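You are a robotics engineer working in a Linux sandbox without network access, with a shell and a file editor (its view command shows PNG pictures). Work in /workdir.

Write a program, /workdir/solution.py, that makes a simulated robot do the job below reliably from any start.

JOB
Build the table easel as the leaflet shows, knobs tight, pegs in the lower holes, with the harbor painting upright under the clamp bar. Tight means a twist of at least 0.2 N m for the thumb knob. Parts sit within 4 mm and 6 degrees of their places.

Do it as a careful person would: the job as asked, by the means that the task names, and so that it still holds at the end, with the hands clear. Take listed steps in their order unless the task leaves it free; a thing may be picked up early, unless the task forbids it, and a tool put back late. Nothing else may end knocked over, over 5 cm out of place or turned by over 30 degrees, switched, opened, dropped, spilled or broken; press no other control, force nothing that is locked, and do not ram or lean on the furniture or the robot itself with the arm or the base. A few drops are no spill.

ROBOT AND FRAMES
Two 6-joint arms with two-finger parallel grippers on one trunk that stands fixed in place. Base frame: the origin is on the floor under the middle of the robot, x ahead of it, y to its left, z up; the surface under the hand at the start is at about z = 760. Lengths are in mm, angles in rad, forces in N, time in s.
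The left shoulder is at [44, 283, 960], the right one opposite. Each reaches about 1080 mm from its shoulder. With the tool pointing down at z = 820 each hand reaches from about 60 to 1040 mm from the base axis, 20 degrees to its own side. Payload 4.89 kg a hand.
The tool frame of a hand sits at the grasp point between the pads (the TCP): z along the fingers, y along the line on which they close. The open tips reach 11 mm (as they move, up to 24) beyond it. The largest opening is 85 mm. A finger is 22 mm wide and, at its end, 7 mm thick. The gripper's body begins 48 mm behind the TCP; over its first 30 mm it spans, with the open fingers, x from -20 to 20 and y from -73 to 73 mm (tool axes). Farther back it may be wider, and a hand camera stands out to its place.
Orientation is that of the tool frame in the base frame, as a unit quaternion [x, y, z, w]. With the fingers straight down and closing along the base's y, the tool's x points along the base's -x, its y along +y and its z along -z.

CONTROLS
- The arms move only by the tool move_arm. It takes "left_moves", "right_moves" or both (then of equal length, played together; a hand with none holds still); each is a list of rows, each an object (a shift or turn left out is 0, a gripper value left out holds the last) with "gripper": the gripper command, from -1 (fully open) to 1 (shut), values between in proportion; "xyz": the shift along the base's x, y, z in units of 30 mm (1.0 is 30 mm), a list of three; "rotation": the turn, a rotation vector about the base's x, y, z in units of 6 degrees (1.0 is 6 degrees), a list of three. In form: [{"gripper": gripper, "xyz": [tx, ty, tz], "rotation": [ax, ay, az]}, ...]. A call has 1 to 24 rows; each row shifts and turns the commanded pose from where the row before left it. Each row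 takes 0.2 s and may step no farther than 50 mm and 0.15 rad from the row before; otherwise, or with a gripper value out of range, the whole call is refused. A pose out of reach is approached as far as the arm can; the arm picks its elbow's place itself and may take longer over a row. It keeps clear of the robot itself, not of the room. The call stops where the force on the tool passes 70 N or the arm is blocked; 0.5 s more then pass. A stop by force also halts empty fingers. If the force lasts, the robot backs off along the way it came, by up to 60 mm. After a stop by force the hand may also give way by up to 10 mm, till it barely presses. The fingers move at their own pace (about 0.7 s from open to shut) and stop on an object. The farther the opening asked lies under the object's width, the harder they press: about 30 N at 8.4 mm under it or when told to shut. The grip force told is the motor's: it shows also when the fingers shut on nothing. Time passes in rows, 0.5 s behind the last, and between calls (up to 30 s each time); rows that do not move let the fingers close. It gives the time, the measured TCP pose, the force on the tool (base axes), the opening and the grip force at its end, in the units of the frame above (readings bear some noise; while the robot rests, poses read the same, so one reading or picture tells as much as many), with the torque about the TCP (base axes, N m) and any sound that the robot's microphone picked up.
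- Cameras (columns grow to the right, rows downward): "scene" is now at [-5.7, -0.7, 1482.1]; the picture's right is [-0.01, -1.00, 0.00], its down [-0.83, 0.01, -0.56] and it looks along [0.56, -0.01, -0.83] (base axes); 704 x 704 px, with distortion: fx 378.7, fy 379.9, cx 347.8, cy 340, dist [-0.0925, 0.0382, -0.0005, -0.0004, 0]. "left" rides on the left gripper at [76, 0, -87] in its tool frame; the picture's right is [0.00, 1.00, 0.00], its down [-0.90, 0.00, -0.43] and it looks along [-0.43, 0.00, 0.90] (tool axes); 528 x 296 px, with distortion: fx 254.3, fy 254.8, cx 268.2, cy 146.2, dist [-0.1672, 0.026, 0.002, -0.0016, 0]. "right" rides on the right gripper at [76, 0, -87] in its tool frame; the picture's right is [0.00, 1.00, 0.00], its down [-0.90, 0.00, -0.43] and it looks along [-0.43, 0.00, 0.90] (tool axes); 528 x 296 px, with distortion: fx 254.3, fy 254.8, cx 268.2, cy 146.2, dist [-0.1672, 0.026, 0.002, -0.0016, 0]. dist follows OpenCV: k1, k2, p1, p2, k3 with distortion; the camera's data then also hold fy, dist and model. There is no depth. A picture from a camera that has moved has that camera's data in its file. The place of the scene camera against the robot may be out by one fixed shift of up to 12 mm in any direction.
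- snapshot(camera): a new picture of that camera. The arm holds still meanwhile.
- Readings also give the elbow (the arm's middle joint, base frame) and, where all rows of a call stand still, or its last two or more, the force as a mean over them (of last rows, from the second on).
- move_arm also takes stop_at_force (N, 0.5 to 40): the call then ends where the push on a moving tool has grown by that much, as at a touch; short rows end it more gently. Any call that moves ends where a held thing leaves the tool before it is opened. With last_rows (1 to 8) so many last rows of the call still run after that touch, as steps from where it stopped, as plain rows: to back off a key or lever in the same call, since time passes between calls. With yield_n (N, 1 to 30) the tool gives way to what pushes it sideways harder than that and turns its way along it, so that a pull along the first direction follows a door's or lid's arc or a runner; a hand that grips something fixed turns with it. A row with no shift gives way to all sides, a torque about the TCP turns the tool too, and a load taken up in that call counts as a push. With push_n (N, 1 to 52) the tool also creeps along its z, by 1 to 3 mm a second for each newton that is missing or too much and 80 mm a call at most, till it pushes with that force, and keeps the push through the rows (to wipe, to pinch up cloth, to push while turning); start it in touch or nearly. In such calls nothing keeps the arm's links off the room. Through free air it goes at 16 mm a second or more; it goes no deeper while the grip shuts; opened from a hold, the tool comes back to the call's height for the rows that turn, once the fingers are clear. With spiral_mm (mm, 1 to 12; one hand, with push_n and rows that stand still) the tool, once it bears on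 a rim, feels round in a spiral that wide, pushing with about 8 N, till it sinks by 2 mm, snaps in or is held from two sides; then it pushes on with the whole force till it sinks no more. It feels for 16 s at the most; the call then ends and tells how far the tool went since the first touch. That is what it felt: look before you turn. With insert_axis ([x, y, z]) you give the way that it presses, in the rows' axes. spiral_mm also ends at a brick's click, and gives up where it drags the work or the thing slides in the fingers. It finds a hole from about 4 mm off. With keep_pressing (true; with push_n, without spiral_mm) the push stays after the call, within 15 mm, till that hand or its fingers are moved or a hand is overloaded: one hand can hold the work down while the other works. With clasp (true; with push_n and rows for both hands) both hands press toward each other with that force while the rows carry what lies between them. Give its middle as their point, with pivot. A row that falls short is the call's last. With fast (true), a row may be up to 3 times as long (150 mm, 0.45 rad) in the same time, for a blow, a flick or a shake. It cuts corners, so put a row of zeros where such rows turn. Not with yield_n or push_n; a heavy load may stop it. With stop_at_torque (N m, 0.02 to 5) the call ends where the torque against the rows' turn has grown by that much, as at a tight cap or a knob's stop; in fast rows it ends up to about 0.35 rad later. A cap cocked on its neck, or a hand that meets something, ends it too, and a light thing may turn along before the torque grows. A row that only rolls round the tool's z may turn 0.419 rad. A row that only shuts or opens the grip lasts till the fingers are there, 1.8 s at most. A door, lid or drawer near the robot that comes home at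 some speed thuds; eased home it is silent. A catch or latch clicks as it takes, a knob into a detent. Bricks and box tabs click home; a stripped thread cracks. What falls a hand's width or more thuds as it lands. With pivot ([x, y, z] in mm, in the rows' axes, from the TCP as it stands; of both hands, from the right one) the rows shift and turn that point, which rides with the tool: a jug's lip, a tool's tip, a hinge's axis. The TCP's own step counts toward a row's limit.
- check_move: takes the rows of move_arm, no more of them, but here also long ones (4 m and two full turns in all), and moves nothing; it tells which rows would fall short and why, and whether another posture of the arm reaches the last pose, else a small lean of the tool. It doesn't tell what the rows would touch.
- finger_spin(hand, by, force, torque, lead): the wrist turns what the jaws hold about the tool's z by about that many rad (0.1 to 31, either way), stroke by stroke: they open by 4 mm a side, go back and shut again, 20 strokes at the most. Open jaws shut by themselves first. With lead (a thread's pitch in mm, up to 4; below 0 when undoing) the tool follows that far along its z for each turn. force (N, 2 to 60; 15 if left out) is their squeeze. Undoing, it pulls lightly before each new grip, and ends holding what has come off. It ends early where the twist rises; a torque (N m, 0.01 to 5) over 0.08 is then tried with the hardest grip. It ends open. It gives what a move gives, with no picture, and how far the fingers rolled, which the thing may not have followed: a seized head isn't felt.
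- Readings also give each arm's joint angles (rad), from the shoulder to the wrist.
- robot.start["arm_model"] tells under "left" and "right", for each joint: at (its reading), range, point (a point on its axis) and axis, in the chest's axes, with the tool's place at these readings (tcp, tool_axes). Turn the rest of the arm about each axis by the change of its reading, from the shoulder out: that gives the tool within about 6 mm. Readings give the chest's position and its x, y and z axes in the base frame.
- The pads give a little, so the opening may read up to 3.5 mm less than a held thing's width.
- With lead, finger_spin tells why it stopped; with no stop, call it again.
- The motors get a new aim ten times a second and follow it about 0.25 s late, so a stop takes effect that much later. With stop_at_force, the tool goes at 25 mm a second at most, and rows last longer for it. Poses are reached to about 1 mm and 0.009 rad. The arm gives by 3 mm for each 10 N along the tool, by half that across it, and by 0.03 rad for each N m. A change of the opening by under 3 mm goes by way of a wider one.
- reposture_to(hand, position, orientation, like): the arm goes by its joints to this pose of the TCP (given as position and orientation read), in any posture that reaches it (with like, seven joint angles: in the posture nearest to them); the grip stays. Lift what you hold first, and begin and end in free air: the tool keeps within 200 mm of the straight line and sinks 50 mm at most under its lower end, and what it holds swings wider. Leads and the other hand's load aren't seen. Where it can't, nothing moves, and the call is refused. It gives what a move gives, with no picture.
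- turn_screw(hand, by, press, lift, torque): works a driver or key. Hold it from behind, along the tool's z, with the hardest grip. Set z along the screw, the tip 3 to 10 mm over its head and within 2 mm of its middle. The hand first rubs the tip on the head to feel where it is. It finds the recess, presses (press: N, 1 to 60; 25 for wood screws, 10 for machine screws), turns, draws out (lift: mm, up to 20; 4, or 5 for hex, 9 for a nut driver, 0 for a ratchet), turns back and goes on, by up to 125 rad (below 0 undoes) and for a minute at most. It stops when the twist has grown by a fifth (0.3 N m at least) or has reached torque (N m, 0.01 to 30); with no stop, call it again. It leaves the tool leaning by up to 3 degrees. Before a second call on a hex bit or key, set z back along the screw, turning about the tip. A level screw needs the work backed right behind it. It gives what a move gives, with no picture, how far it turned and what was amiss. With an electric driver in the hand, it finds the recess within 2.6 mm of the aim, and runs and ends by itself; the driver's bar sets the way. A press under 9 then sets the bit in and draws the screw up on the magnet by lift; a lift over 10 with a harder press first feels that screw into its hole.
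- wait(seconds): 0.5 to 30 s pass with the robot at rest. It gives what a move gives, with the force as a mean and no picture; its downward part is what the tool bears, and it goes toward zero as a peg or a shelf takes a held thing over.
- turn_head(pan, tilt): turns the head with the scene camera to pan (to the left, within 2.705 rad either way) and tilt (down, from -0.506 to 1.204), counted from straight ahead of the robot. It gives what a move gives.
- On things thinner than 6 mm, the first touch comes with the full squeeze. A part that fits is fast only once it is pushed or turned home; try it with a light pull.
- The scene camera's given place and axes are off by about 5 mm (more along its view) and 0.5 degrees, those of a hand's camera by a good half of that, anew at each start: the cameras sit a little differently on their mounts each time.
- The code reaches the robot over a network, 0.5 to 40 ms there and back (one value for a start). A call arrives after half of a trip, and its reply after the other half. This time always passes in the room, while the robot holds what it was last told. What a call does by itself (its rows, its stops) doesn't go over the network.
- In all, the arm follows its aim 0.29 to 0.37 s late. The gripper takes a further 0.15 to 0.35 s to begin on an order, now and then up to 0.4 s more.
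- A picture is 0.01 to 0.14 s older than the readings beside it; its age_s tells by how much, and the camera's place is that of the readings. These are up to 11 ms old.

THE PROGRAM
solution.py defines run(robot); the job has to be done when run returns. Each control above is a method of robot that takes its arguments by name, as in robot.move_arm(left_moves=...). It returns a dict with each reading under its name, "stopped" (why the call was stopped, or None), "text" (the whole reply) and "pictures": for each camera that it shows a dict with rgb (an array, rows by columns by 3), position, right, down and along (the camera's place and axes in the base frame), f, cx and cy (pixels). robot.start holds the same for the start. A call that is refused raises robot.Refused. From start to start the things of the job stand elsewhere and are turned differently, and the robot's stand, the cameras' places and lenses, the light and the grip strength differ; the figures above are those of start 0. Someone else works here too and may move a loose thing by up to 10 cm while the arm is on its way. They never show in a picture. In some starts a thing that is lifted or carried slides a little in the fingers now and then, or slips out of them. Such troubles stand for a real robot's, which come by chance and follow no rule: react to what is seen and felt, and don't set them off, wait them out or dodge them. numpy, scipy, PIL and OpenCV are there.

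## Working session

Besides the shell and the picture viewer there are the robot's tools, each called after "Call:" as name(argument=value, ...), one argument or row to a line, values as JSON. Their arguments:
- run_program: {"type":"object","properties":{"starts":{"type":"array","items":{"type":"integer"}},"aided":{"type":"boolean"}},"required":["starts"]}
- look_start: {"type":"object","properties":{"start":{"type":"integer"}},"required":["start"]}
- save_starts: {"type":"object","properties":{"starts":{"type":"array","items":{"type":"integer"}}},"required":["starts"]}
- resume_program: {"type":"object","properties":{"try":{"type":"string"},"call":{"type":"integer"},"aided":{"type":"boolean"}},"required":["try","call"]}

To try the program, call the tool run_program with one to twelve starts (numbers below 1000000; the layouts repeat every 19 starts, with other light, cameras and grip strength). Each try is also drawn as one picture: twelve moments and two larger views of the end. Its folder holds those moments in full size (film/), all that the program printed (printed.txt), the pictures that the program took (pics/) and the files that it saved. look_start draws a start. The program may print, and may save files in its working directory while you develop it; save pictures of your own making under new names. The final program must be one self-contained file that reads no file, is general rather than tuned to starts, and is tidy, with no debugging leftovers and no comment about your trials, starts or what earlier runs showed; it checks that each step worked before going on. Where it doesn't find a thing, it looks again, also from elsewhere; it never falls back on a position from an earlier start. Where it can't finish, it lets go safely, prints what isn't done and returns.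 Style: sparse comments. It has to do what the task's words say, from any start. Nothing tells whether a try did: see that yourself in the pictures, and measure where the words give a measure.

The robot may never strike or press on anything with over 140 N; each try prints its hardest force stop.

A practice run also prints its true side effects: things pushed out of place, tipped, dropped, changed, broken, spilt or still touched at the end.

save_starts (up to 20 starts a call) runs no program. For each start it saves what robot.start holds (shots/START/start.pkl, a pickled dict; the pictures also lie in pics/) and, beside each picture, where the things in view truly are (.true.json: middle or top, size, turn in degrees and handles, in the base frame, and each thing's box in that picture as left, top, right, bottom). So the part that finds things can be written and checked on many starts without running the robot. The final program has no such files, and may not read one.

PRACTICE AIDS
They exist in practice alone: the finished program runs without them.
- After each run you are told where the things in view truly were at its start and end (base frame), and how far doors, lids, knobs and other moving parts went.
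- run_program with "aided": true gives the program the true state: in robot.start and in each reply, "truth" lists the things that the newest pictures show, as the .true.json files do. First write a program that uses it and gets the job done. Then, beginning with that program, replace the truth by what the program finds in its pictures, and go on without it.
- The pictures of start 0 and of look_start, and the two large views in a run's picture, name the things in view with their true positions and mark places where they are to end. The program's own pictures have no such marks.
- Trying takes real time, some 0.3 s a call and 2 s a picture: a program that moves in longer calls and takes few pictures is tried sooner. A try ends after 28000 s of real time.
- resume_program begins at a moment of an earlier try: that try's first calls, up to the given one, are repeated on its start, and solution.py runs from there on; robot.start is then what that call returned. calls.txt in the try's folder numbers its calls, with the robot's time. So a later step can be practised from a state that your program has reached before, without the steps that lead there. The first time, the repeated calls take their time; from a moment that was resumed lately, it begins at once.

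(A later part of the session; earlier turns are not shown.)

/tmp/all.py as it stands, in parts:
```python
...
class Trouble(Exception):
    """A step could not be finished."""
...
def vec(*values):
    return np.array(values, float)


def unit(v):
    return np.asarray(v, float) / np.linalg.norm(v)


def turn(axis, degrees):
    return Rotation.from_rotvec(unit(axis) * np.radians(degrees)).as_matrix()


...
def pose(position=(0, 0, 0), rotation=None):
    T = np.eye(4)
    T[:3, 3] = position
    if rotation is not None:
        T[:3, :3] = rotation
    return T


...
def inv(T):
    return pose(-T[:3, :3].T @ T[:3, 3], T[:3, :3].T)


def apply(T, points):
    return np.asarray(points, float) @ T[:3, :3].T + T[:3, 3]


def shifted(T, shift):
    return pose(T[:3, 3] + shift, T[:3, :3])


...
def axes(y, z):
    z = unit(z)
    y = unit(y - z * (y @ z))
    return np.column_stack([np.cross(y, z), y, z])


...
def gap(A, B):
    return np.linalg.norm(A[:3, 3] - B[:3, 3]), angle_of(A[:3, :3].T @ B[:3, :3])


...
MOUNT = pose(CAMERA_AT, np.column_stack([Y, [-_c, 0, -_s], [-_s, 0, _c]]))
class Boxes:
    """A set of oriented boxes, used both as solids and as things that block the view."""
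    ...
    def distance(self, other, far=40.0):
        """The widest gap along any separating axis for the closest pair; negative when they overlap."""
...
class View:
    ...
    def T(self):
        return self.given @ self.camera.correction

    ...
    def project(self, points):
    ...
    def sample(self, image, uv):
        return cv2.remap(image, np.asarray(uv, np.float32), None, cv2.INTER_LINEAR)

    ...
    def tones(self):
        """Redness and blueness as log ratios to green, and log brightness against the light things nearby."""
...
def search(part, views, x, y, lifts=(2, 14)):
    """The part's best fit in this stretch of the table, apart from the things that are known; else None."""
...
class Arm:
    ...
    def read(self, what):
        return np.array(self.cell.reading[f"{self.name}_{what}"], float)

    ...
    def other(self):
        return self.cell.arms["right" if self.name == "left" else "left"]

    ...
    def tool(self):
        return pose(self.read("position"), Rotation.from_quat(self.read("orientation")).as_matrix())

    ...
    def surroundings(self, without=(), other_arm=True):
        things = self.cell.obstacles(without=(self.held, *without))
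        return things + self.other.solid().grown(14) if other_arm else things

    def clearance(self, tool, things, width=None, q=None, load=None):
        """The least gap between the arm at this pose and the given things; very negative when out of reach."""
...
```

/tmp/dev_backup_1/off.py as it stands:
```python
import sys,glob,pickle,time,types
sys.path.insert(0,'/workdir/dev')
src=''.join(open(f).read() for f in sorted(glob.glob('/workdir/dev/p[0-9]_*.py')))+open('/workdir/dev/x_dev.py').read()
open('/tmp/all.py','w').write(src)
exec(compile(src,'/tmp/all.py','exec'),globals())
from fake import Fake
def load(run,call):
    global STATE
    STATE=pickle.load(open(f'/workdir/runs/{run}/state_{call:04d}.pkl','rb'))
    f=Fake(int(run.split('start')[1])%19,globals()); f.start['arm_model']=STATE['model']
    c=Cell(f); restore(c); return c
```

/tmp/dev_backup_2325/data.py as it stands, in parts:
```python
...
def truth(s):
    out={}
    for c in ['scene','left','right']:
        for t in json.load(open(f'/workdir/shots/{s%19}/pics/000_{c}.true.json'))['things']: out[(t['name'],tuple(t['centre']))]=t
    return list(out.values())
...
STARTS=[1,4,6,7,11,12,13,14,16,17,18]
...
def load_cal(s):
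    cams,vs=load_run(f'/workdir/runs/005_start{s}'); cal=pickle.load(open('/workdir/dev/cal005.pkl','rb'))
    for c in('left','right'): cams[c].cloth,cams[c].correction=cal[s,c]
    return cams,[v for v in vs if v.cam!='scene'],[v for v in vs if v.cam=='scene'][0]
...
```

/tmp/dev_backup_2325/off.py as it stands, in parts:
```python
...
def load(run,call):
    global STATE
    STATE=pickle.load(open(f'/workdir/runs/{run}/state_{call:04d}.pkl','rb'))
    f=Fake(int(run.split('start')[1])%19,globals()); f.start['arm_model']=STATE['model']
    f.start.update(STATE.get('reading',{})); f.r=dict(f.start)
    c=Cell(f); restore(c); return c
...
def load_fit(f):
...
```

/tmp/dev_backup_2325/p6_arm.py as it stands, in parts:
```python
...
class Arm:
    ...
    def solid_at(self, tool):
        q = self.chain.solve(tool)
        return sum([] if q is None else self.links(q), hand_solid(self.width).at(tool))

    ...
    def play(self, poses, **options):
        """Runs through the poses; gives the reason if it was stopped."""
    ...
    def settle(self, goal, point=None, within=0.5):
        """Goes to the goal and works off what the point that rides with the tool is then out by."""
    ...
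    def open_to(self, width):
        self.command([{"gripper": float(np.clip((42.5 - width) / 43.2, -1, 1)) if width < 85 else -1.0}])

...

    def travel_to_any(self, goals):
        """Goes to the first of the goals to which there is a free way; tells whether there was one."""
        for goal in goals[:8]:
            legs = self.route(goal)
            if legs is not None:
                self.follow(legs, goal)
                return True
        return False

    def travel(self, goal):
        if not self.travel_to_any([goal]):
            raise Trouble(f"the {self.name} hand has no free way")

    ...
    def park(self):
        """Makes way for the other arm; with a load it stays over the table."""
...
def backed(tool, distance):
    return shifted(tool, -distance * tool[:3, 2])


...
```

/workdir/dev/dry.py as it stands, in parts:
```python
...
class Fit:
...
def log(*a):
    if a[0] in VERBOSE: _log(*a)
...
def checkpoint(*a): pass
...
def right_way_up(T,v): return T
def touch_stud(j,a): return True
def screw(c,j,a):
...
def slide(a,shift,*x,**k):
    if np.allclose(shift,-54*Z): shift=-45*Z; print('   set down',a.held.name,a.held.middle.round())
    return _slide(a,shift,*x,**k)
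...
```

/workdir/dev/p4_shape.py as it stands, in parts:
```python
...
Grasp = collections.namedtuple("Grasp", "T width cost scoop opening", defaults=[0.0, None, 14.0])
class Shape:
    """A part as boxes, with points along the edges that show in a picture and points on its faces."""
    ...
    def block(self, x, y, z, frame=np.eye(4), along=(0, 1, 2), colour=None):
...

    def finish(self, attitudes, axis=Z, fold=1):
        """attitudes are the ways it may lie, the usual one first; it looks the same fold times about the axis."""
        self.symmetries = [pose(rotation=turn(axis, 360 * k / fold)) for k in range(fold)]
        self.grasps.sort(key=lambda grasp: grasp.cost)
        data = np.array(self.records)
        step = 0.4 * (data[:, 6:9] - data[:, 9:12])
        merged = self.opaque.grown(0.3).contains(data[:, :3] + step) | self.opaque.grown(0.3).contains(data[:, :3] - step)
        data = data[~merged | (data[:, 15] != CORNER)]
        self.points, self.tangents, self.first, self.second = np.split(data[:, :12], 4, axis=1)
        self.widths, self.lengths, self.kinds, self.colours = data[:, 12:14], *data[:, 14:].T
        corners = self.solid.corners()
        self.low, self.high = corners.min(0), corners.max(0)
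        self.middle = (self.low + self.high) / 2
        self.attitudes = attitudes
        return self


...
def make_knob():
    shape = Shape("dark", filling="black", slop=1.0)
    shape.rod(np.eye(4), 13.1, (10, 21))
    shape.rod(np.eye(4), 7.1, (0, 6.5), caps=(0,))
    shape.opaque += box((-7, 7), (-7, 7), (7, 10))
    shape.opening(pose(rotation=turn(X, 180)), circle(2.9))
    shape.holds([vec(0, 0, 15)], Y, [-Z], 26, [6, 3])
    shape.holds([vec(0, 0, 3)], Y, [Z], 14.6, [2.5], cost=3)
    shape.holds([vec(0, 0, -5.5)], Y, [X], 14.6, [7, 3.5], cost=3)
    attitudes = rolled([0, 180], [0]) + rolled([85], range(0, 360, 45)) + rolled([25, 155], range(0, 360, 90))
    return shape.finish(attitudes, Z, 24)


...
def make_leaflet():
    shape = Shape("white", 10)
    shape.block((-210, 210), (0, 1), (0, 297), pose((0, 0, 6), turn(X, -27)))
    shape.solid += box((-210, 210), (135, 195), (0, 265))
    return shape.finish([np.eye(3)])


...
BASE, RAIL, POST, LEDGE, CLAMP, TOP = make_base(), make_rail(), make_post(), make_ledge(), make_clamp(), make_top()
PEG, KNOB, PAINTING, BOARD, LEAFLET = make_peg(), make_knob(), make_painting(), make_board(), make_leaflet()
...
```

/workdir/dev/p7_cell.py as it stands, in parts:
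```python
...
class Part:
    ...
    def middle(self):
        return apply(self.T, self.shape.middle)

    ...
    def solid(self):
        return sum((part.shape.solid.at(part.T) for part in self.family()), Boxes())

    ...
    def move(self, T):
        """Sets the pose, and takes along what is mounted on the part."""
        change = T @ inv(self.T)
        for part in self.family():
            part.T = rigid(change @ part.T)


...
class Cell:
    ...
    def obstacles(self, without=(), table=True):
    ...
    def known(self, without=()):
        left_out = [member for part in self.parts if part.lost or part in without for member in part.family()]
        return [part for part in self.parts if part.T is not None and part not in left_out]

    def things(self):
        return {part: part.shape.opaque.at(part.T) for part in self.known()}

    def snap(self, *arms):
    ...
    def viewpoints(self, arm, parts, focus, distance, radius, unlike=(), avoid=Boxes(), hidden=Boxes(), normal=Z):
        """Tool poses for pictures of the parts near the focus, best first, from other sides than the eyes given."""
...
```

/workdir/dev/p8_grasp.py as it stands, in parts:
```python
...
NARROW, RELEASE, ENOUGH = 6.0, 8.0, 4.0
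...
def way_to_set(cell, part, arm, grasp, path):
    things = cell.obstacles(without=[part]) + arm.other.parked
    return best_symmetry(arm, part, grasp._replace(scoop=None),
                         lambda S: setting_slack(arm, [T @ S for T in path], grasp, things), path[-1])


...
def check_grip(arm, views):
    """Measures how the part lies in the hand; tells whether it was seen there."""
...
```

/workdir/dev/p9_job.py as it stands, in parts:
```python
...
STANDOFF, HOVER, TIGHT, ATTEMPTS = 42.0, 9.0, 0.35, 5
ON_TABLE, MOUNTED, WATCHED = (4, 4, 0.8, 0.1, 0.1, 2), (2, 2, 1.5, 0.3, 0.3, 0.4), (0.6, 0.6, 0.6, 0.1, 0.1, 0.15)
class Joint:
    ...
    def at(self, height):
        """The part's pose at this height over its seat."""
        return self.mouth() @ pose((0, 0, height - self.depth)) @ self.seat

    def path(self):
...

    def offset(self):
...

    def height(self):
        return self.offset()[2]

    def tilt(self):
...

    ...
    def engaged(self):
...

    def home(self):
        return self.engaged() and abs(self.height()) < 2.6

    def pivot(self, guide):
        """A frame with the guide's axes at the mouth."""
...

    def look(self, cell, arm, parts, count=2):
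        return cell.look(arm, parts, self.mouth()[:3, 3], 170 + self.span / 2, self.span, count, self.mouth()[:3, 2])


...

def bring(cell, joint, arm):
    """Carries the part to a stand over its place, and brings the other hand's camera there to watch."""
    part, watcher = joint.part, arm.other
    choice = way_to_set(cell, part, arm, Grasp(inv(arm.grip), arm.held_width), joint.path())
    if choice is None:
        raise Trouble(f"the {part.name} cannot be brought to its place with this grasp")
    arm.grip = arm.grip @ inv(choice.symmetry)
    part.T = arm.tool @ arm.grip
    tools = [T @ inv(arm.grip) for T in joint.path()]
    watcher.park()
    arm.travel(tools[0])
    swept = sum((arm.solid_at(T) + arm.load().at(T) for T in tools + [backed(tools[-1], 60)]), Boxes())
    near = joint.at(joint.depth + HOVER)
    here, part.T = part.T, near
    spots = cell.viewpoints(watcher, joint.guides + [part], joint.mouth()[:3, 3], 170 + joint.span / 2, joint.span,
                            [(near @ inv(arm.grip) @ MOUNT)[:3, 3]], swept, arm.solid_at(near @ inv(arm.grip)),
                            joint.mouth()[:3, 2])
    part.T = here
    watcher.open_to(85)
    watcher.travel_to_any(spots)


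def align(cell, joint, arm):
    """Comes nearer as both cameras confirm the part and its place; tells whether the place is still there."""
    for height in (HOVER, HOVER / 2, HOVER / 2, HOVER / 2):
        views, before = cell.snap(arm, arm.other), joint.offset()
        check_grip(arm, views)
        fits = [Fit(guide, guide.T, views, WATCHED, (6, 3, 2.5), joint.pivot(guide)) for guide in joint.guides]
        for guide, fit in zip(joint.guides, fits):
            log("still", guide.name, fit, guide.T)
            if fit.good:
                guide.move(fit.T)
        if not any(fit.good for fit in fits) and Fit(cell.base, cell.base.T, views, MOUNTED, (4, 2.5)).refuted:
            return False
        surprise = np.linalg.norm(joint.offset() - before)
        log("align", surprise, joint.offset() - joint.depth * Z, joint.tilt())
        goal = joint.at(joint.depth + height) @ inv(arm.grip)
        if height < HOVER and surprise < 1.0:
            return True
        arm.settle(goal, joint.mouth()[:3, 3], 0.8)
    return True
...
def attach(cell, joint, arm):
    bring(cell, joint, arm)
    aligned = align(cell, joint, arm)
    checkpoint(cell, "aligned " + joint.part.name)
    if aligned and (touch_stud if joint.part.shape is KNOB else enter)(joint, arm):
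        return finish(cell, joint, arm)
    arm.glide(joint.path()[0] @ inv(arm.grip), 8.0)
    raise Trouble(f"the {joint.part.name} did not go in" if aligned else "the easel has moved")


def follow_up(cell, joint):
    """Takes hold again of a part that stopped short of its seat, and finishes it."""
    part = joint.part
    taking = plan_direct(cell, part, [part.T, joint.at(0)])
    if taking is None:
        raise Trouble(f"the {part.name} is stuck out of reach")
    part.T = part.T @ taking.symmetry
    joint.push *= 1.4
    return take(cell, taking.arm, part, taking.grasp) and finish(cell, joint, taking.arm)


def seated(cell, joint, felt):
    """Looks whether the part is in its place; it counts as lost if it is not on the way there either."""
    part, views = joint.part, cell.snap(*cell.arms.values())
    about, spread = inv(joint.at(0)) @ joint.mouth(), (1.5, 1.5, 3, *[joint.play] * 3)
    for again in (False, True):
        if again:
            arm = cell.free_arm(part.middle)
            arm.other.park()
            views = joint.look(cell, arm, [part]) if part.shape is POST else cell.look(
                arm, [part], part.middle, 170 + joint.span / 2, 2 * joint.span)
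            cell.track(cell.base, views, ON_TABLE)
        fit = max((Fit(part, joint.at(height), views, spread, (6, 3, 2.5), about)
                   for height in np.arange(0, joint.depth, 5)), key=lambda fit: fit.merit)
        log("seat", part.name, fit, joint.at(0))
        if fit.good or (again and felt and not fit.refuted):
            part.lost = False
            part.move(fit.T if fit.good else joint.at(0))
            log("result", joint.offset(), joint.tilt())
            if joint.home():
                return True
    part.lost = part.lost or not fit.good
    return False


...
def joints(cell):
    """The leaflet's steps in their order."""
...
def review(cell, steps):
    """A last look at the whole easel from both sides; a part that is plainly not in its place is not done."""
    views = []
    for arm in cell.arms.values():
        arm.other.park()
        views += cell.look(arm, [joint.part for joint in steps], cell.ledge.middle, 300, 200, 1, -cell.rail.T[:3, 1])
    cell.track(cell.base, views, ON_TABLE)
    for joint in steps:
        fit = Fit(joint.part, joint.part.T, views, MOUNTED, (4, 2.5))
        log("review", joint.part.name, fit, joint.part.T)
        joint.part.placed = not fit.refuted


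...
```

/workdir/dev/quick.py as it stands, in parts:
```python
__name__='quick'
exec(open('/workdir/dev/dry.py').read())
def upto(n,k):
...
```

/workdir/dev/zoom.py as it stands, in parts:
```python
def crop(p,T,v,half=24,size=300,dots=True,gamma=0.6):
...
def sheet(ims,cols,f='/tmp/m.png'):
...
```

```bash
cd /workdir; sed -n '/\[487 /,$p' runs/013_start22/printed.txt | grep -v "still\|GAVE" | cut -c1-170 | head -60; cat > /tmp/r.py <<'EOF'
exec(open('/workdir/dev/off.py').read())
for call in (492,579):
    try: c=load('013_start22',call)
    except Exception as e: print(e); continue
    for a in c.arms.values():
        print(call,a.name,a.held and a.held.name,a.tool[:3,3],a.tool[:3,2],a.joints,a.clearance(a.tool,a.surroundings()),a.clearance(a.tool,c.obstacles(without=[a.held])),a.solid().distance(a.other.solid()))
EOF
OMP_NUM_THREADS=1 python /tmp/r.py; ls runs/013_start22/state_0[45]*
```

```text
[487 1233s] grip peg sup 0.55 weak 0.48 len 194 d=[-0.4 -0.7  0.2] r=[-2.3  0.  -1. ]
[487 1233s] align 0.95 [ 0.03 -0.78 39.8 ] 2.79
[491 1236s] grip peg sup 0.61 weak 0.55 len 143 d=[ 0.6 -0.5 -0.4] r=[-5.  -0.  -3.3]
[491 1236s] align 0.74 [ 0.5  -1.01  9.45] 5.95
[492 1238s] == checkpoint aligned peg
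[496 1244s] enter 0.00 0 stopped [ 0.29 -0.24 -1.36] [-0.9 -0.3  0.7] [-0.01  0.03 -0.01]
[499 1248s] enter 0.90 0 stopped [ 0.49 -0.41 -1.51] [-1.2 -0.1  0.3] [ 0.01  0.02 -0.01]
[503 1254s] enter 0.90 1 stopped [-0.31  1.54 -1.06] [-0.4 -0.5 -0.2] [-0.01  0.   -0.02]
[509 1261s] enter 0.90 2 stopped [-0.41  0.09 -1.48] [-0.9 -0.2  0.5] [-0.02  0.09 -0.03]
[515 1268s] enter 0.90 3 stopped [-1.11  0.46 -1.28] [-0.9  0.9  0. ] [0.   0.02 0.04]
[521 1276s] enter 0.90 4 stopped [-1.   -1.43 -1.5 ] [-1.1  0.8  0.1] [0.   0.01 0.  ]
[527 1283s] enter 0.90 5 stopped [-0.45 -0.31 -1.45] [-1.2 -0.1  0. ] [0.   0.02 0.01]
[533 1291s] enter 1.80 0 stopped [ 0.89 -0.58 -1.65] [-0.3  0.1  0.1] [-0.03  0.06 -0.02]
[539 1299s] enter 1.80 1 stopped [ 1.28  0.69 -1.39] [-1.4 -0.8  0.2] [-0.03  0.05 -0.07]
[542 1303s] enter 1.80 2 stopped [ 0.28  1.46 -1.2 ] [-1.1  0.2 -0.1] [ 0.01  0.07 -0.02]
[548 1311s] enter 1.80 3 stopped [-0.64  1.49 -1.29] [-1.  -0.2  0.1] [-0.02  0.02 -0.02]
[551 1315s] enter 1.80 4 stopped [-2.03  0.64 -1.47] [ 0.1 -0.2 -0.9] [-0.01  0.04 -0.04]
[554 1319s] enter 1.80 5 stopped [-1.82 -1.11 -1.45] [-0.3 -0.6  0.6] [0.01 0.04 0.  ]
[559 1326s] enter 1.80 6 stopped [-2.02 -1.23 -1.37] [-1.3 -0.1 -0.8] [ 0.    0.08 -0.03]
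[564 1332s] enter 1.80 7 stopped [-0.22 -1.51 -1.89] [-1.3 -1.  -0.5] [-0.01  0.05 -0.05]
[570 1340s] enter 1.80 8 stopped [-0.13 -1.89 -2.07] [-1.6  0.9 -0.4] [-0.01  0.02 -0.02]
[576 1348s] enter 1.80 9 stopped [ 1.57 -2.1  -2.05] [-0.5  0.7 -0.7] [ 0.02  0.01 -0.02]
Trying again: the peg did not go in.
[579 1351s] == checkpoint trouble
Trying again: the right hand cannot make way.
[580 1365s] == checkpoint trouble
Trying again: there is no place to put the peg down.
[581 1381s] == checkpoint ledge
Trying again: the right hand cannot make way.
[582 1395s] == checkpoint trouble
Trying again: the right hand cannot make way.
[583 1410s] == checkpoint trouble
Trying again: there is no place to put the peg down.
[584 1426s] == checkpoint painting
Trying again: the right hand cannot make way.
[585 1440s] == checkpoint trouble
Trying again: the right hand cannot make way.
[586 1456s] == checkpoint trouble
Trying again: the right hand cannot make way.
[587 1470s] == checkpoint clamp bar
Trying again: the right hand cannot make way.
[588 1485s] == checkpoint trouble
Trying again: the right hand cannot make way.
[589 1500s] == checkpoint trouble
Trying again: there is no place to put the peg down.
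[590 1516s] == checkpoint top rail
Trying again: the right hand cannot make way.
[591 1529s] == checkpoint trouble
Trying again: the right hand cannot make way.
[592 1545s] == checkpoint trouble
Trying again: there is no place to put the peg down.
[593 1561s] == checkpoint end
Giving up: the right hand cannot make way.
[594 1575s] == checkpoint trouble
While withdrawing: there is no place to put the peg down.
Not in place: ledge, top rail, clamp bar, painting, peg.
[597 1603s] cpu 422.59

492 left None [760.4 128.1 940.1] [-0.52 -0.43 -0.74] [ 0.06  1.01  0.59  1.02  1.09 -2.52] 32.0 32.0 32.833047901008705
492 right peg [622.6  66.1 891.2] [ 0.23 -0.47 -0.85] [0.7  0.81 1.12 1.79 2.1  0.59] 7.606318608804822 32.0 32.83304790100871
579 left None [760.4 128.1 940.1] [-0.52 -0.43 -0.74] [ 0.06  1.01  0.59  1.02  1.09 -2.52] 32.0 32.0 -0.2840691404353067
579 right peg [588.1  65.6 897.2] [ 0.33 -0.44 -0.84] [0.74 0.72 1.31 1.96 2.15 0.58] -25.959244838436703 32.0 -0.28406914043529957
runs/013_start22/state_0417.pkl
runs/013_start22/state_0429.pkl
runs/013_start22/state_0444.pkl
runs/013_start22/state_0478.pkl
runs/013_start22/state_0492.pkl
runs/013_start22/state_0579.pkl
runs/013_start22/state_0580.pkl
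runs/013_start22/state_0581.pkl
runs/013_start22/state_0582.pkl
runs/013_start22/state_0583.pkl
runs/013_start22/state_0584.pkl
runs/013_start22/state_0585.pkl
runs/013_start22/state_0586.pkl
runs/013_start22/state_0587.pkl
runs/013_start22/state_0588.pkl
runs/013_start22/state_0589.pkl
runs/013_start22/state_0590.pkl
runs/013_start22/state_0591.pkl
runs/013_start22/state_0592.pkl
runs/013_start22/state_0593.pkl
runs/013_start22/state_0594.pkl
```

```bash
cd /workdir; grep -h "review" runs/013_start{20,32,35}/printed.txt | cut -c1-110 | awk '{$1="";$2="";print}' | grep -v "post\|rail" ; grep -h "seat paint\|result" runs/013_start{20,32,35}/printed.txt | grep -A1 "paint" | cut -c1-120; ls runs/013_start35/*review_7*
```

```text
  review knob sup 0.43 weak 0.39 len 171 d=[ 1.3 2.3 -0.4] r=[-0. 0. 0.]
  review knob sup 0.46 weak 0.41 len 171 d=[-0. 1.7 -0.5] r=[-0. -0. -0.]
  review peg sup 0.64 weak 0.58 len 57 d=[1.2 0.6 0.2] r=[-0. -0. 0.]
  review peg sup 0.58 weak 0.53 len 63 d=[-1.1 0.4 0.3] r=[-0. 0. -0.]
  review ledge sup 0.71 weak 0.64 len 652 d=[-0.3 -0.3 0.4] r=[-0.1 -0.2 0.2]
  review painting sup 0.40 weak 0.21 len 1135 d=[ 0.7 -2. -0.7] r=[0.1 0.2 0.3]
  review clamp bar sup 0.90 weak 0.83 len 575 d=[-1.1 -0.3 0.5] r=[-0.1 -0. 0.1]
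  review knob sup 0.69 weak 0.64 len 113 d=[-0. 0.7 -0.1] r=[ 0. 0. -0.]
  review knob sup 0.38 weak 0.35 len 163 d=[-0.1 -2. -0.8] r=[ 0. -0. -0.]
  review peg sup 0.44 weak 0.40 len 80 d=[ 0.7 -0.5 0. ] r=[-0. 0. 0.]
  review peg sup 0.48 weak 0.40 len 85 d=[-1. -1. -0.4] r=[ 0. -0. -0.]
  review ledge sup 0.67 weak 0.66 len 642 d=[-0.3 -1.7 -3.3] r=[ 0.3 0.2 -0.1]
  review painting sup 0.41 weak 0.10 len 866 d=[ 0.2 -2.1 -0.4] r=[-0.2 0.1 -0. ]
  review clamp bar sup 0.85 weak 0.77 len 634 d=[-0.2 1. -0.8] r=[ 0. 0.3 -0.1]
  review knob sup 0.42 weak 0.39 len 184 d=[ 1.4 -2.9 -0.9] r=[-0. 0. -0.]
  review knob sup 0.00 weak 0.00 len 0 d=[0. 0. 0.] r=[0. 0. 0.]
  review peg sup 0.57 weak 0.57 len 65 d=[ 0.5 -0.1 -0.4] r=[-0. 0. 0.]
  review peg sup 0.60 weak 0.54 len 69 d=[-1.1 -1. 0. ] r=[-0. -0. -0.]
  review ledge sup 0.79 weak 0.77 len 685 d=[-0. -0.5 -1.9] r=[0. 0. 0.3]
  review painting sup 0.39 weak 0.25 len 738 d=[-4.8 -0.8 0.8] r=[-0. -0. -0.4]
  review clamp bar sup 0.71 weak 0.69 len 582 d=[-0.2 -1.2 0.8] r=[-0.2 0.2 0.1]
[759 1693s] seat painting sup 0.80 weak 0.65 len 776 d=[ 0.8  2.6 -1. ] r=[-0.7  0.5 -0.5]
[759 1693s] result [0.81 1.68 2.29] 0.97
--
[748 1668s] seat painting sup 0.68 weak 0.66 len 1155 d=[ 0.2 -0.7 -1.2] r=[ 1.2  0.4 -0.1]
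[748 1668s] result [ 0.19  0.96 -0.93] 1.27
--
[1055 2319s] seat painting sup 0.81 weak 0.53 len 734 d=[-0.5  1.2 -0.9] r=[-0.1 -0.5  0.6]
[1055 2319s] result [-0.53  1.15  0.88] 0.79
runs/013_start35/fit_1188_review_7.jpg
runs/013_start35/fit_1188_review_7.pkl
```

```bash
cd /workdir; cat > /tmp/k.py <<'EOF'
exec(open('/workdir/dev/off.py').read()); exec(open('/workdir/dev/zoom.py').read())
ims=[]
for f in glob.glob('/workdir/runs/013_start[23][025]/*review_7.pkl'):
    p,vs,args=load_fit(f)
    for v in vs[:2]:
        ims+= [crop(p,p.T,v,110,420,True,0.8)]
sheet(ims[0::2]+ims[1::2],3)
EOF
OMP_NUM_THREADS=1 python /tmp/k.py
```

```text
(no output)
```

View /tmp/m.png

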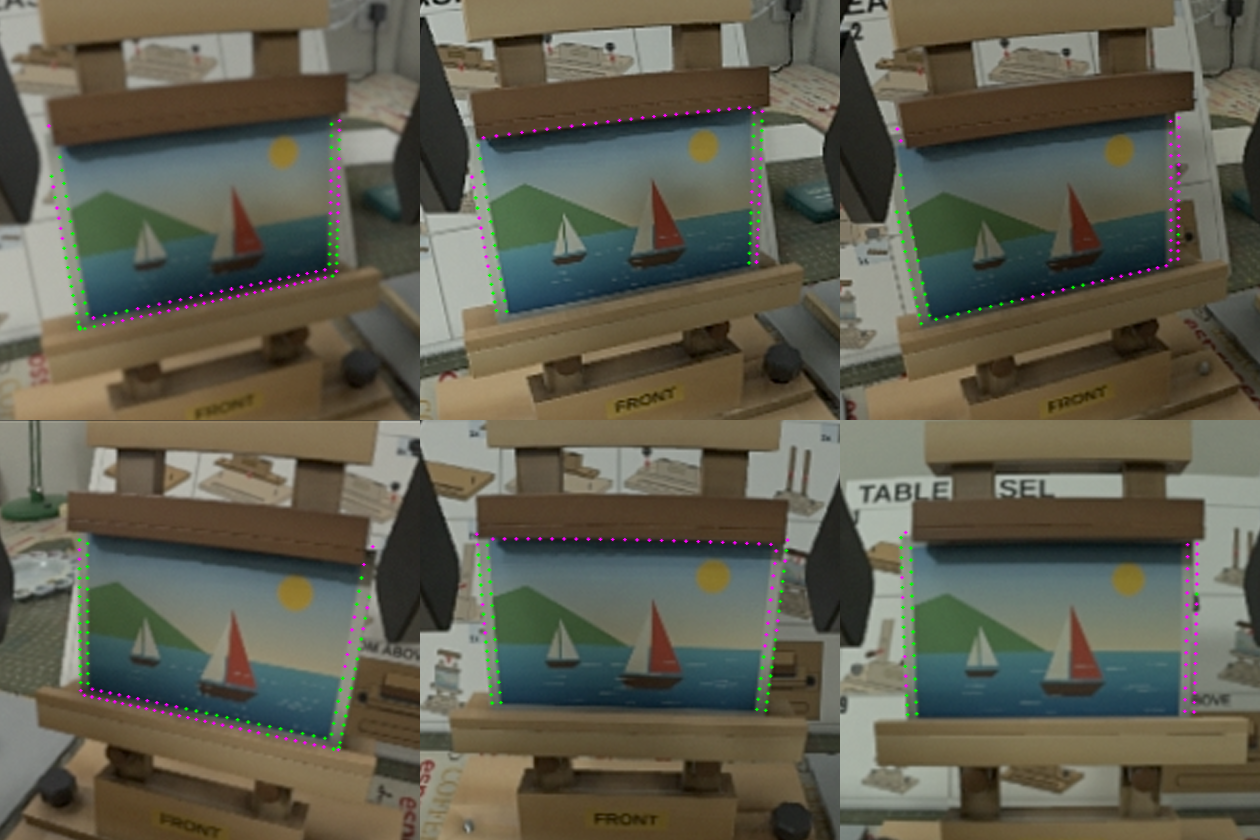

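```bash
cd /workdir; cat > /tmp/k.py <<'EOF'
exec(open('/workdir/dev/off.py').read()); exec(open('/workdir/dev/zoom.py').read())
for f in glob.glob('/workdir/runs/013_start[23][025]/*review_7.pkl'):
    p,vs,args=load_fit(f)
    for v in vs:
        out=[]
        for name,pts in (('L',[(-73.5,y,4) for y in range(-30,31,5)]),('R',[(73.5,y,4) for y in range(-30,31,5)]),('B',[(x,-48.5,4) for x in range(-60,61,5)])):
            r,b,l=[np.median(v.sample(m,v.project(apply(p.T,pts))[None])[0]) for m in v.tones()]
            out.append('%s %.2f %.2f %.2f'%(name,r-v.camera.cloth[0],b-v.camera.cloth[1],l))
        print(f[18:25],*out,sep=' | ')
EOF
OMP_NUM_THREADS=1 python /tmp/k.py
```

```text
start20 | L -0.03 0.04 -0.00 | R -0.01 -0.00 -0.22 | B 0.01 -0.01 -0.92
start20 | L -0.02 0.01 -0.30 | R -0.02 0.04 0.00 | B -0.03 0.08 -0.53
start32 | L -0.03 0.04 0.02 | R -0.01 -0.00 -0.32 | B 0.07 -0.06 -0.50
start32 | L -0.03 0.05 -0.09 | R -0.01 0.05 -0.06 | B 0.14 -0.12 -0.32
start35 | L -0.02 0.04 -0.08 | R 0.02 0.01 -0.35 | B 0.06 -0.08 -0.72
start35 | L -0.03 0.05 -0.08 | R -0.02 0.06 -0.17 | B 0.16 -0.16 -0.24
```

```bash
cd /workdir; python - <<'EOF'
def sub(p,*pairs):
    s=open(p).read()
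    for a,b in pairs:
        assert s.count(a)==1,(p,a,s.count(a))
        s=s.replace(a,b)
    open(p,'w').write(s)
sub('dev/p4_shape.py',('''    shape = Shape("white", 10)
    shape.block((-210, 210), (0, 1), (0, 297), pose((0, 0, 6), turn(X, -27)))''','''    shape = Shape("card", 10)
    shape.block((-210, 210), (0, 1), (0, 297), pose((0, 0, 6), turn(X, -27)), colour="white")'''))
sub('dev/p7_cell.py',('''        return {part: part.shape.opaque.at(part.T) for part in self.known()}''',
'''        return {part: part.shape.opaque.at(part.T) for part in self.known() + [self.leaflet]}'''))
sub('dev/p6_arm.py',('''    def travel_to_any(self, goals):
        """Goes to the first of the goals to which there is a free way; tells whether there was one."""
''','''    def ease_out(self):
        """Feels its way out of a spot that is too tight for any route to start from."""
        things, load = self.surroundings(), self.load()
        shifts = [10 * unit(way) for way in itertools.product((-1, 0, 1), repeat=3) if any(way)]
        for _ in range(5):
            if self.clearance(self.tool, things, load=load) > -4:
                return
            best = max(shifts, key=lambda shift: self.clearance(shifted(self.tool, shift), things, load=load) + 0.2 * shift[2])
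            log("ease out", self.name, self.clearance(self.tool, things, load=load), best)
            if self.slide(best, 2.5, stop_at_force=5.0):
                return

    def travel_to_any(self, goals):
        """Goes to the first of the goals to which there is a free way; tells whether there was one."""
        self.ease_out()
'''))
s=open('dev/p9_job.py').read()
a=s.index('def bring('); b=s.index('def finish(')
s=s[:a]+'''def bring(cell, joint, arm):
    """Carries the part to a stand over its place, and brings the other hand's camera there to watch."""
    part, watcher = joint.part, arm.other
    watcher.park()
    choice = way_to_set(cell, part, arm, Grasp(inv(arm.grip), arm.held_width), joint.path())
    if choice is None:
        raise Trouble(f"the {part.name} cannot be brought to its place with this grasp")
    arm.grip = arm.grip @ inv(choice.symmetry)
    part.T = arm.tool @ arm.grip
    tools = [T @ inv(arm.grip) for T in joint.path()]
    arm.travel(tools[0])
    swept = sum((arm.solid_at(T) + arm.load().at(T) for T in tools + [backed(tools[-1], 60)]), Boxes())
    near = joint.at(joint.depth + HOVER)
    here, part.T = part.T, near
    spots = cell.viewpoints(watcher, joint.guides + [part], joint.focus(), 170 + joint.span / 2, joint.span,
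                            [(near @ inv(arm.grip) @ MOUNT)[:3, 3]], swept, arm.solid_at(near @ inv(arm.grip)), joint.side())
    part.T = here
    watcher.open_to(85)
    watcher.travel_to_any(spots)


def align(cell, joint, arm):
    """Comes nearer as both cameras confirm the part and its place; tells whether the place is still there."""
    planned = None
    for _ in range(6):
        if planned is None or max(gap(planned, arm.grip)) > 4:
            bring(cell, joint, arm)
            planned = arm.grip
        else:
            arm.settle(joint.at(joint.depth + HOVER) @ inv(arm.grip), joint.mouth()[:3, 3], 0.8)
        views, before = cell.snap(arm, arm.other), joint.offset()
        check_grip(arm, views)
        fits = [Fit(guide, guide.T, views, WATCHED, (6, 3, 2.5), joint.pivot(guide)) for guide in joint.guides]
        for guide, fit in zip(joint.guides, fits):
            log("still", guide.name, fit, guide.T)
            if fit.good:
                guide.move(fit.T)
        if not any(fit.good for fit in fits) and Fit(cell.base, cell.base.T, views, MOUNTED, (4, 2.5)).refuted:
            return False
        surprise = np.linalg.norm(joint.offset() - before)
        log("align", surprise, joint.offset() - joint.depth * Z, joint.tilt())
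        if joint.height() < joint.depth + 2 * HOVER and surprise < 1.2:
            break
    return True


def trials(joint, arm, pitch):
    """Holds the part just over its mouth: first at the middle, then at spots on two rings around that."""
    mouth = joint.mouth()
    for ring, count in ((0, 1), (1, 6), (2, 10)):
        for k in range(count):
            aside = mouth[:3, :3] @ turn(Z, 360 * k / count) @ X * ring * pitch
            arm.settle(shifted(joint.at(joint.depth + 2.5), aside) @ inv(arm.grip), mouth[:3, 3], 0.45)
            yield mouth[:3, 2]
            arm.slide(mouth[:3, 2] * (joint.depth + 2.5 - joint.height()), 2.0)


def enter(joint, arm):
    """Feels the part into the mouth of its place; tells whether it went in."""
    way = min(joint.depth, 7.0)
    for out in trials(joint, arm, 1.0):
        stopped = arm.slide(-out * (joint.height() - joint.depth + way), 0.8, stop_at_force=3.0)
        log("enter", stopped and "stopped", joint.offset() - joint.depth * Z, arm.read("contact_force"), arm.read("ft_torque"))
        if joint.height() < joint.depth - way + 2.5:
            return True
    return False


def catch_thread(joint, arm):
    """Turns the knob on the end of its stud till a light pull no longer lifts it; tells whether it has caught."""
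    arm.other.park()
    for out in trials(joint, arm, 1.4):
        met = arm.slide(-out * (joint.height() - 1), 0.7, stop_at_force=2.0)
        log("touch", met and "stopped", joint.offset(), arm.read("contact_force"))
        if met:
            axis, start = pose(joint.part.middle), arm.aim
            degrees = min(110.0, np.degrees(arm.joints[5] - arm.chain.limits[5, 0]) - 10)
            arm.play([axis @ pose(rotation=turn(out, -angle)) @ inv(axis) @ start
                      for angle in np.linspace(0, degrees, 15)[1:]], push_n=4.0)
            arm.aim, before = arm.tool, joint.height()
            arm.slide(5 * out, 0.7, stop_at_force=3.0)
            log("pull", before, joint.offset(), arm.read("contact_force"), arm.read("ft_torque"))
            if joint.height() < before + 2:
                return True
    return False


def drive(joint, arm):
    """Slides the part home, giving way to the side where it binds; tells whether it was felt to arrive."""
    out = joint.mouth()[:3, 2]
    for push in joint.push * np.linspace(1, 2, 5):
        stopped = joint.height() > 8 and arm.slide(-out * (joint.height() - 6), 3.0, stop_at_force=push)
        stopped = stopped or arm.slide(-out * (joint.height() + 8), 0.9, stop_at_force=push)
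        log("home", stopped and "stopped", joint.offset(), arm.read("contact_force"), arm.read("ft_torque"))
        if not stopped or joint.height() < 3:
            return bool(stopped)
        force = arm.read("contact_force")
        arm.slide(2 * out + np.clip(0.35 * (force - out * (force @ out)), -1.5, 1.5))
    return False


def screw(cell, joint, arm):
    """Turns the knob down its stud; tells whether the twist rose to tight at the bottom."""
    seat, arm.held = arm.tool[2, 3] - joint.height(), None
    arm.open_to(arm.width + RELEASE)
    arm.settle(pose(vec(*joint.part.middle[:2], arm.tool[2, 3]), axes(arm.tool[:3, 1], -Z)))
    for _ in range(4):
        reply = cell.call("finger_spin", hand=arm.name, by=20.0, torque=TIGHT, lead=1.0)
        log("spin", reply["stopped"], reply["text"].split("fingers rolled")[-1][:9].strip(), arm.tool[:3, 3], arm.tool[2, 3] - seat)
        arm.aim = arm.tool
        if reply["stopped"]:
            break
    tight = "twist" in (reply["stopped"] or "") and arm.tool[2, 3] < seat + 4
    joint.part.T = joint.at(0)
    arm.slide(40 * Z)
    return tight


'''+s[b:]
open('dev/p9_job.py','w').write(s)
sub('dev/p9_job.py',('''    bring(cell, joint, arm)
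    aligned = align(cell, joint, arm)
    checkpoint(cell, "aligned " + joint.part.name)
    if aligned and (touch_stud if joint.part.shape is KNOB else enter)(joint, arm):
        return finish(cell, joint, arm)
''','''    aligned = align(cell, joint, arm)
    checkpoint(cell, "aligned " + joint.part.name)
    if aligned and (catch_thread if joint.part.shape is KNOB else enter)(joint, arm):
        return finish(cell, joint, arm)
    arm.other.park()
'''),
('''    def look(self, cell, arm, parts, count=2):
        return cell.look(arm, parts, self.mouth()[:3, 3], 170 + self.span / 2, self.span, count, self.mouth()[:3, 2])
''','''    def focus(self):
        return self.mouth()[:3, 3] + 30 * Z * (self.part.shape is PAINTING)

    def side(self):
        """The direction from which the joint is best seen."""
        return self.mouth()[:3, :3] @ (-Y if self.part.shape is PAINTING else Z)

    def look(self, cell, arm, parts):
        return cell.look(arm, parts, self.focus(), 170 + self.span / 2, self.span, 2, self.side())
'''),
('''        return self.engaged() and abs(self.height()) < 2.6
''','''        return self.engaged() and abs(self.height()) < 2.6 and abs(self.offset()[0]) < 3.0
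'''),
('''(1.5, 1.5, 3, *[joint.play] * 3)''','''(1.0 + joint.play, 1.5, 3, *[joint.play] * 3)'''),
('''            views = joint.look(cell, arm, [part]) if part.shape is POST else cell.look(
                arm, [part], part.middle, 170 + joint.span / 2, 2 * joint.span)
''','''            views = joint.look(cell, arm, [part]) if part.shape in (POST, PAINTING) else cell.look(
                arm, [part], part.middle, 170 + joint.span / 2, 2 * joint.span)
'''),
('''spread, (6, 3, 2.5), about)''','''spread, (8, 4, 2.5), about)'''),
('''        joint.part.placed = not fit.refuted
''','''        joint.part.placed = fit.length < 100 or fit.support > 0.6 * fit.proof
'''),
('''    joint.push *= 1.4
''',''''''))
sub('dev/dry.py',('def touch_stud(j,a): return True','def catch_thread(j,a): return True'))
EOF
grep -n "PAINTING_AT" dev/p9_job.py; OMP_NUM_THREADS=1 python dev/t_find.py 2>&1 | tail -15
```

```text
312:        return along_posts(cell, PAINTING_AT) @ pose((0, -8.5, 0), turn(X, 15)) @ pose(8 * Z)
Still running in the background as job /tmp/bash_jobs.1000/14a3fdf99967 (pid 5544).
```

```bash
cd /workdir; cat dev/t_find.py; cat /tmp/bash_jobs.1000/14a3fdf99967/stdout | tail
```

```text
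import sys; sys.path.insert(0,'/workdir/dev')
from data import *
L=[('base',BASE),('socket rail',RAIL),('ledge',LEDGE),('easel post',POST),('easel post',POST),('top rail',TOP),('clamp bar',CLAMP),('painting',PAINTING),('peg',PEG),('peg',PEG),('thumb knob',KNOB),('thumb knob',KNOB),('board',BOARD),('board',BOARD)]
for s in list(map(int,sys.argv[1:])) or STARTS:
    if s: cams,vs,sc=load_cal(s)
    else:
        cams,vs=load_run('runs/006_start0'); vs=vs[1:13]
        for c in('left','right'): w=[v for v in vs if v.cam==c]; learn_cloth(w); calibrate(w)
    tr=truth(s); out=[]
    for n,sh in L:
        p=Part(n,sh); f=search(p,vs,(400,1000),(-760,760))
        if f is None: out.append(n+' NONE'); continue
        for v in vs: v.things[p]=sh.opaque.at(f.T)
        m=apply(f.T,sh.middle); e=min(np.linalg.norm((np.array(x['centre'])-m)[:2]) for x in tr if n in x['name'])
        out.append('%s %.0f %.2f %.2f'%(n[-4:],e,f.support,f.weakest))
    print(s,' | '.join(out),flush=True)
312:        return along_posts(cell, PAINTING_AT) @ pose((0, -8.5, 0), turn(X, 15)) @ pose(8 * Z)
```

```bash
cd /workdir; kill -- -$(cat /tmp/bash_jobs.1000/14a3fdf99967/pid); sed -i 's/rolled(\[85\], range(0, 360, 45)) + rolled(\[25, 155\], range(0, 360, 90))/rolled([88, 60], range(0, 360, 45)) + rolled([25, 155], range(0, 360, 90))/' dev/p4_shape.py
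cat > dev/t_knob.py <<'EOF'
import sys; sys.path.insert(0,'/workdir/dev')
from data import *
import time
for s in list(map(int,sys.argv[1:])) or STARTS:
    cams,vs,sc=load_cal(s)
    tr=truth(s); out=[]; t=time.time()
    for n,sh in [('thumb knob',KNOB)]*3:
        p=Part(n,sh); f=search(p,vs,(400,1000),(-760,760))
        if f is None: out.append(n+' NONE'); continue
        for v in vs: v.things[p]=sh.opaque.at(f.T)
        m=apply(f.T,sh.middle); e=min(np.linalg.norm((np.array(x['centre'])-m)[:2]) for x in tr if n in x['name'])
        out.append('%.0f %.2f %.2f up %.2f merit %d'%(e,f.support,f.weakest,f.T[2,2],f.merit))
    print(s,' | '.join(out),round(time.time()-t),flush=True)
EOF
(OMP_NUM_THREADS=1 timeout 400 python dev/t_knob.py 1 4 6 13 16 > /tmp/a.txt 2>&1 &  OMP_NUM_THREADS=1 timeout 400 python dev/dry.py 8 13 > /tmp/b.txt 2>&1; wait); cat /tmp/a.txt /tmp/b.txt; sed -n '/\[349 /,/GAVE UP/p' runs/013_start35/printed.txt | grep "knob" | cut -c1-140
```

```text
1 0 0.76 0.75 up 0.97 merit 229 | 1 0.80 0.79 up 1.00 merit 161 | thumb knob NONE 13
4 1 0.76 0.73 up 1.00 merit 206 | 2 0.83 0.77 up 1.00 merit 201 | thumb knob NONE 14
6 0 0.69 0.64 up 0.98 merit 126 | 2 0.77 0.73 up -1.00 merit 168 | 136 0.56 0.51 up 0.95 merit 24 15
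13 1 0.78 0.74 up -1.00 merit 274 | 1 0.72 0.66 up 1.00 merit 80 | 349 0.62 0.48 up 0.83 merit 23 14
16 0 0.77 0.72 up 0.99 merit 168 | 1 0.72 0.67 up 0.02 merit 172 | thumb knob NONE 15
8 FAILED at socket rail e 2069, in attempt_joint
    felt = attach(cell, joint, cell.holder(part) or fetch(cell, part, joint.path()))
  File "/tmp/all.py", line 2017, in attach
    aligned = align(cell, joint, arm)
  File "/tmp/all.py", line 1919, in align
    check_grip(arm, views)
    ~~~~~~~~~~^^^^^^^^^^^^
  File "/tmp/all.py", line 1657, in check_grip
    if slid.merit > fit.merit + 15 + 0.03 * fit.length:
                                            ^^^^^^^^^^
AttributeError: 'Fit' object has no attribute 'length'

13 FAILED at socket rail e 2069, in attempt_joint
    felt = attach(cell, joint, cell.holder(part) or fetch(cell, part, joint.path()))
  File "/tmp/all.py", line 2017, in attach
    aligned = align(cell, joint, arm)
  File "/tmp/all.py", line 1919, in align
    check_grip(arm, views)
    ~~~~~~~~~~^^^^^^^^^^^^
  File "/tmp/all.py", line 1657, in check_grip
    if slid.merit > fit.merit + 15 + 0.03 * fit.length:
                                            ^^^^^^^^^^
AttributeError: 'Fit' object has no attribute 'length'

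[353 885s] seat knob sup 0.03 weak 0.01 len 101 d=[-0.   0.8  6.3] r=[-0. -0. -0.]
[362 909s] seat knob sup 0.08 weak 0.04 len 212 d=[-1.3  1.6 -2.8] r=[-0.  0.  0.]
[382 946s] refind knob None [751.9 -94.6 764.5] r=[0. 0. 0.]
[382 946s] refind knob None [751.9 -94.6 764.5] r=[0. 0. 0.]
[382 946s] refind knob sup 0.37 weak 0.28 len 481 d=[-62.5  48.8  24.3] r=[117.6 105.7  31.6]
[392 980s] track knob sup 0.23 weak 0.20 len 389 d=[-2.6  0.1 -1.2] r=[ 1.1 -4.  -0.1]
[392 980s] rival knob sup 0.25 weak 0.22 len 377 d=[-2.3  6.2  0.1] r=[ 13.8  40.8 -80.5] -27.45 -19.49
[436 1072s] refind knob None [751.9 -94.6 764.5] r=[0. 0. 0.]
[436 1072s] refind knob None [751.9 -94.6 764.5] r=[0. 0. 0.]
[436 1072s] refind knob None [751.9 -94.6 764.5] r=[0. 0. 0.]
[478 1175s] refind knob None [751.9 -94.6 764.5] r=[0. 0. 0.]
[478 1175s] refind knob None [751.9 -94.6 764.5] r=[0. 0. 0.]
[478 1175s] refind knob None [751.9 -94.6 764.5] r=[0. 0. 0.]
Trying again: the knob is not to be found.
[498 1235s] refind knob None [751.9 -94.6 764.5] r=[0. 0. 0.]
[498 1235s] refind knob None [751.9 -94.6 764.5] r=[0. 0. 0.]
[498 1235s] refind knob sup 0.40 weak 0.34 len 444 d=[-55.9  62.2   4.2] r=[106.7 102.7  40.7]
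[507 1260s] track knob sup 0.00 weak 0.00 len 0 d=[0. 0. 0.] r=[0. 0. 0.]
[507 1260s] rival knob sup 0.00 weak 0.00 len 0 d=[-0.5 -6.8 18.5] r=[-139.7    1.3   -3.6] 0.00 0.00
[550 1348s] refind knob None [751.9 -94.6 764.5] r=[0. 0. 0.]
[550 1348s] refind knob None [751.9 -94.6 764.5] r=[0. 0. 0.]
[550 1348s] refind knob None [751.9 -94.6 764.5] r=[0. 0. 0.]
[592 1450s] refind knob None [751.9 -94.6 764.5] r=[0. 0. 0.]
[592 1450s] refind knob None [751.9 -94.6 764.5] r=[0. 0. 0.]
[592 1450s] refind knob sup 0.37 weak 0.33 len 233 d=[-227.8 -171.1   38. ] r=[   3.  -154.   -76.2]
[602 1500s] track knob sup 0.02 weak 0.01 len 616 d=[-0.9  0.8  0.2] r=[-0.3  0.6  0. ]
[602 1500s] rival knob sup 0.03 weak 0.02 len 455 d=[-15.7   3.7  10. ] r=[-20.7  82.6 -37.1] -196.42 -124.56
Trying again: the knob is not to be found.
[602 1500s] GAVE UP the knob is not in its placebash: kill: (-5544) - No such process
```

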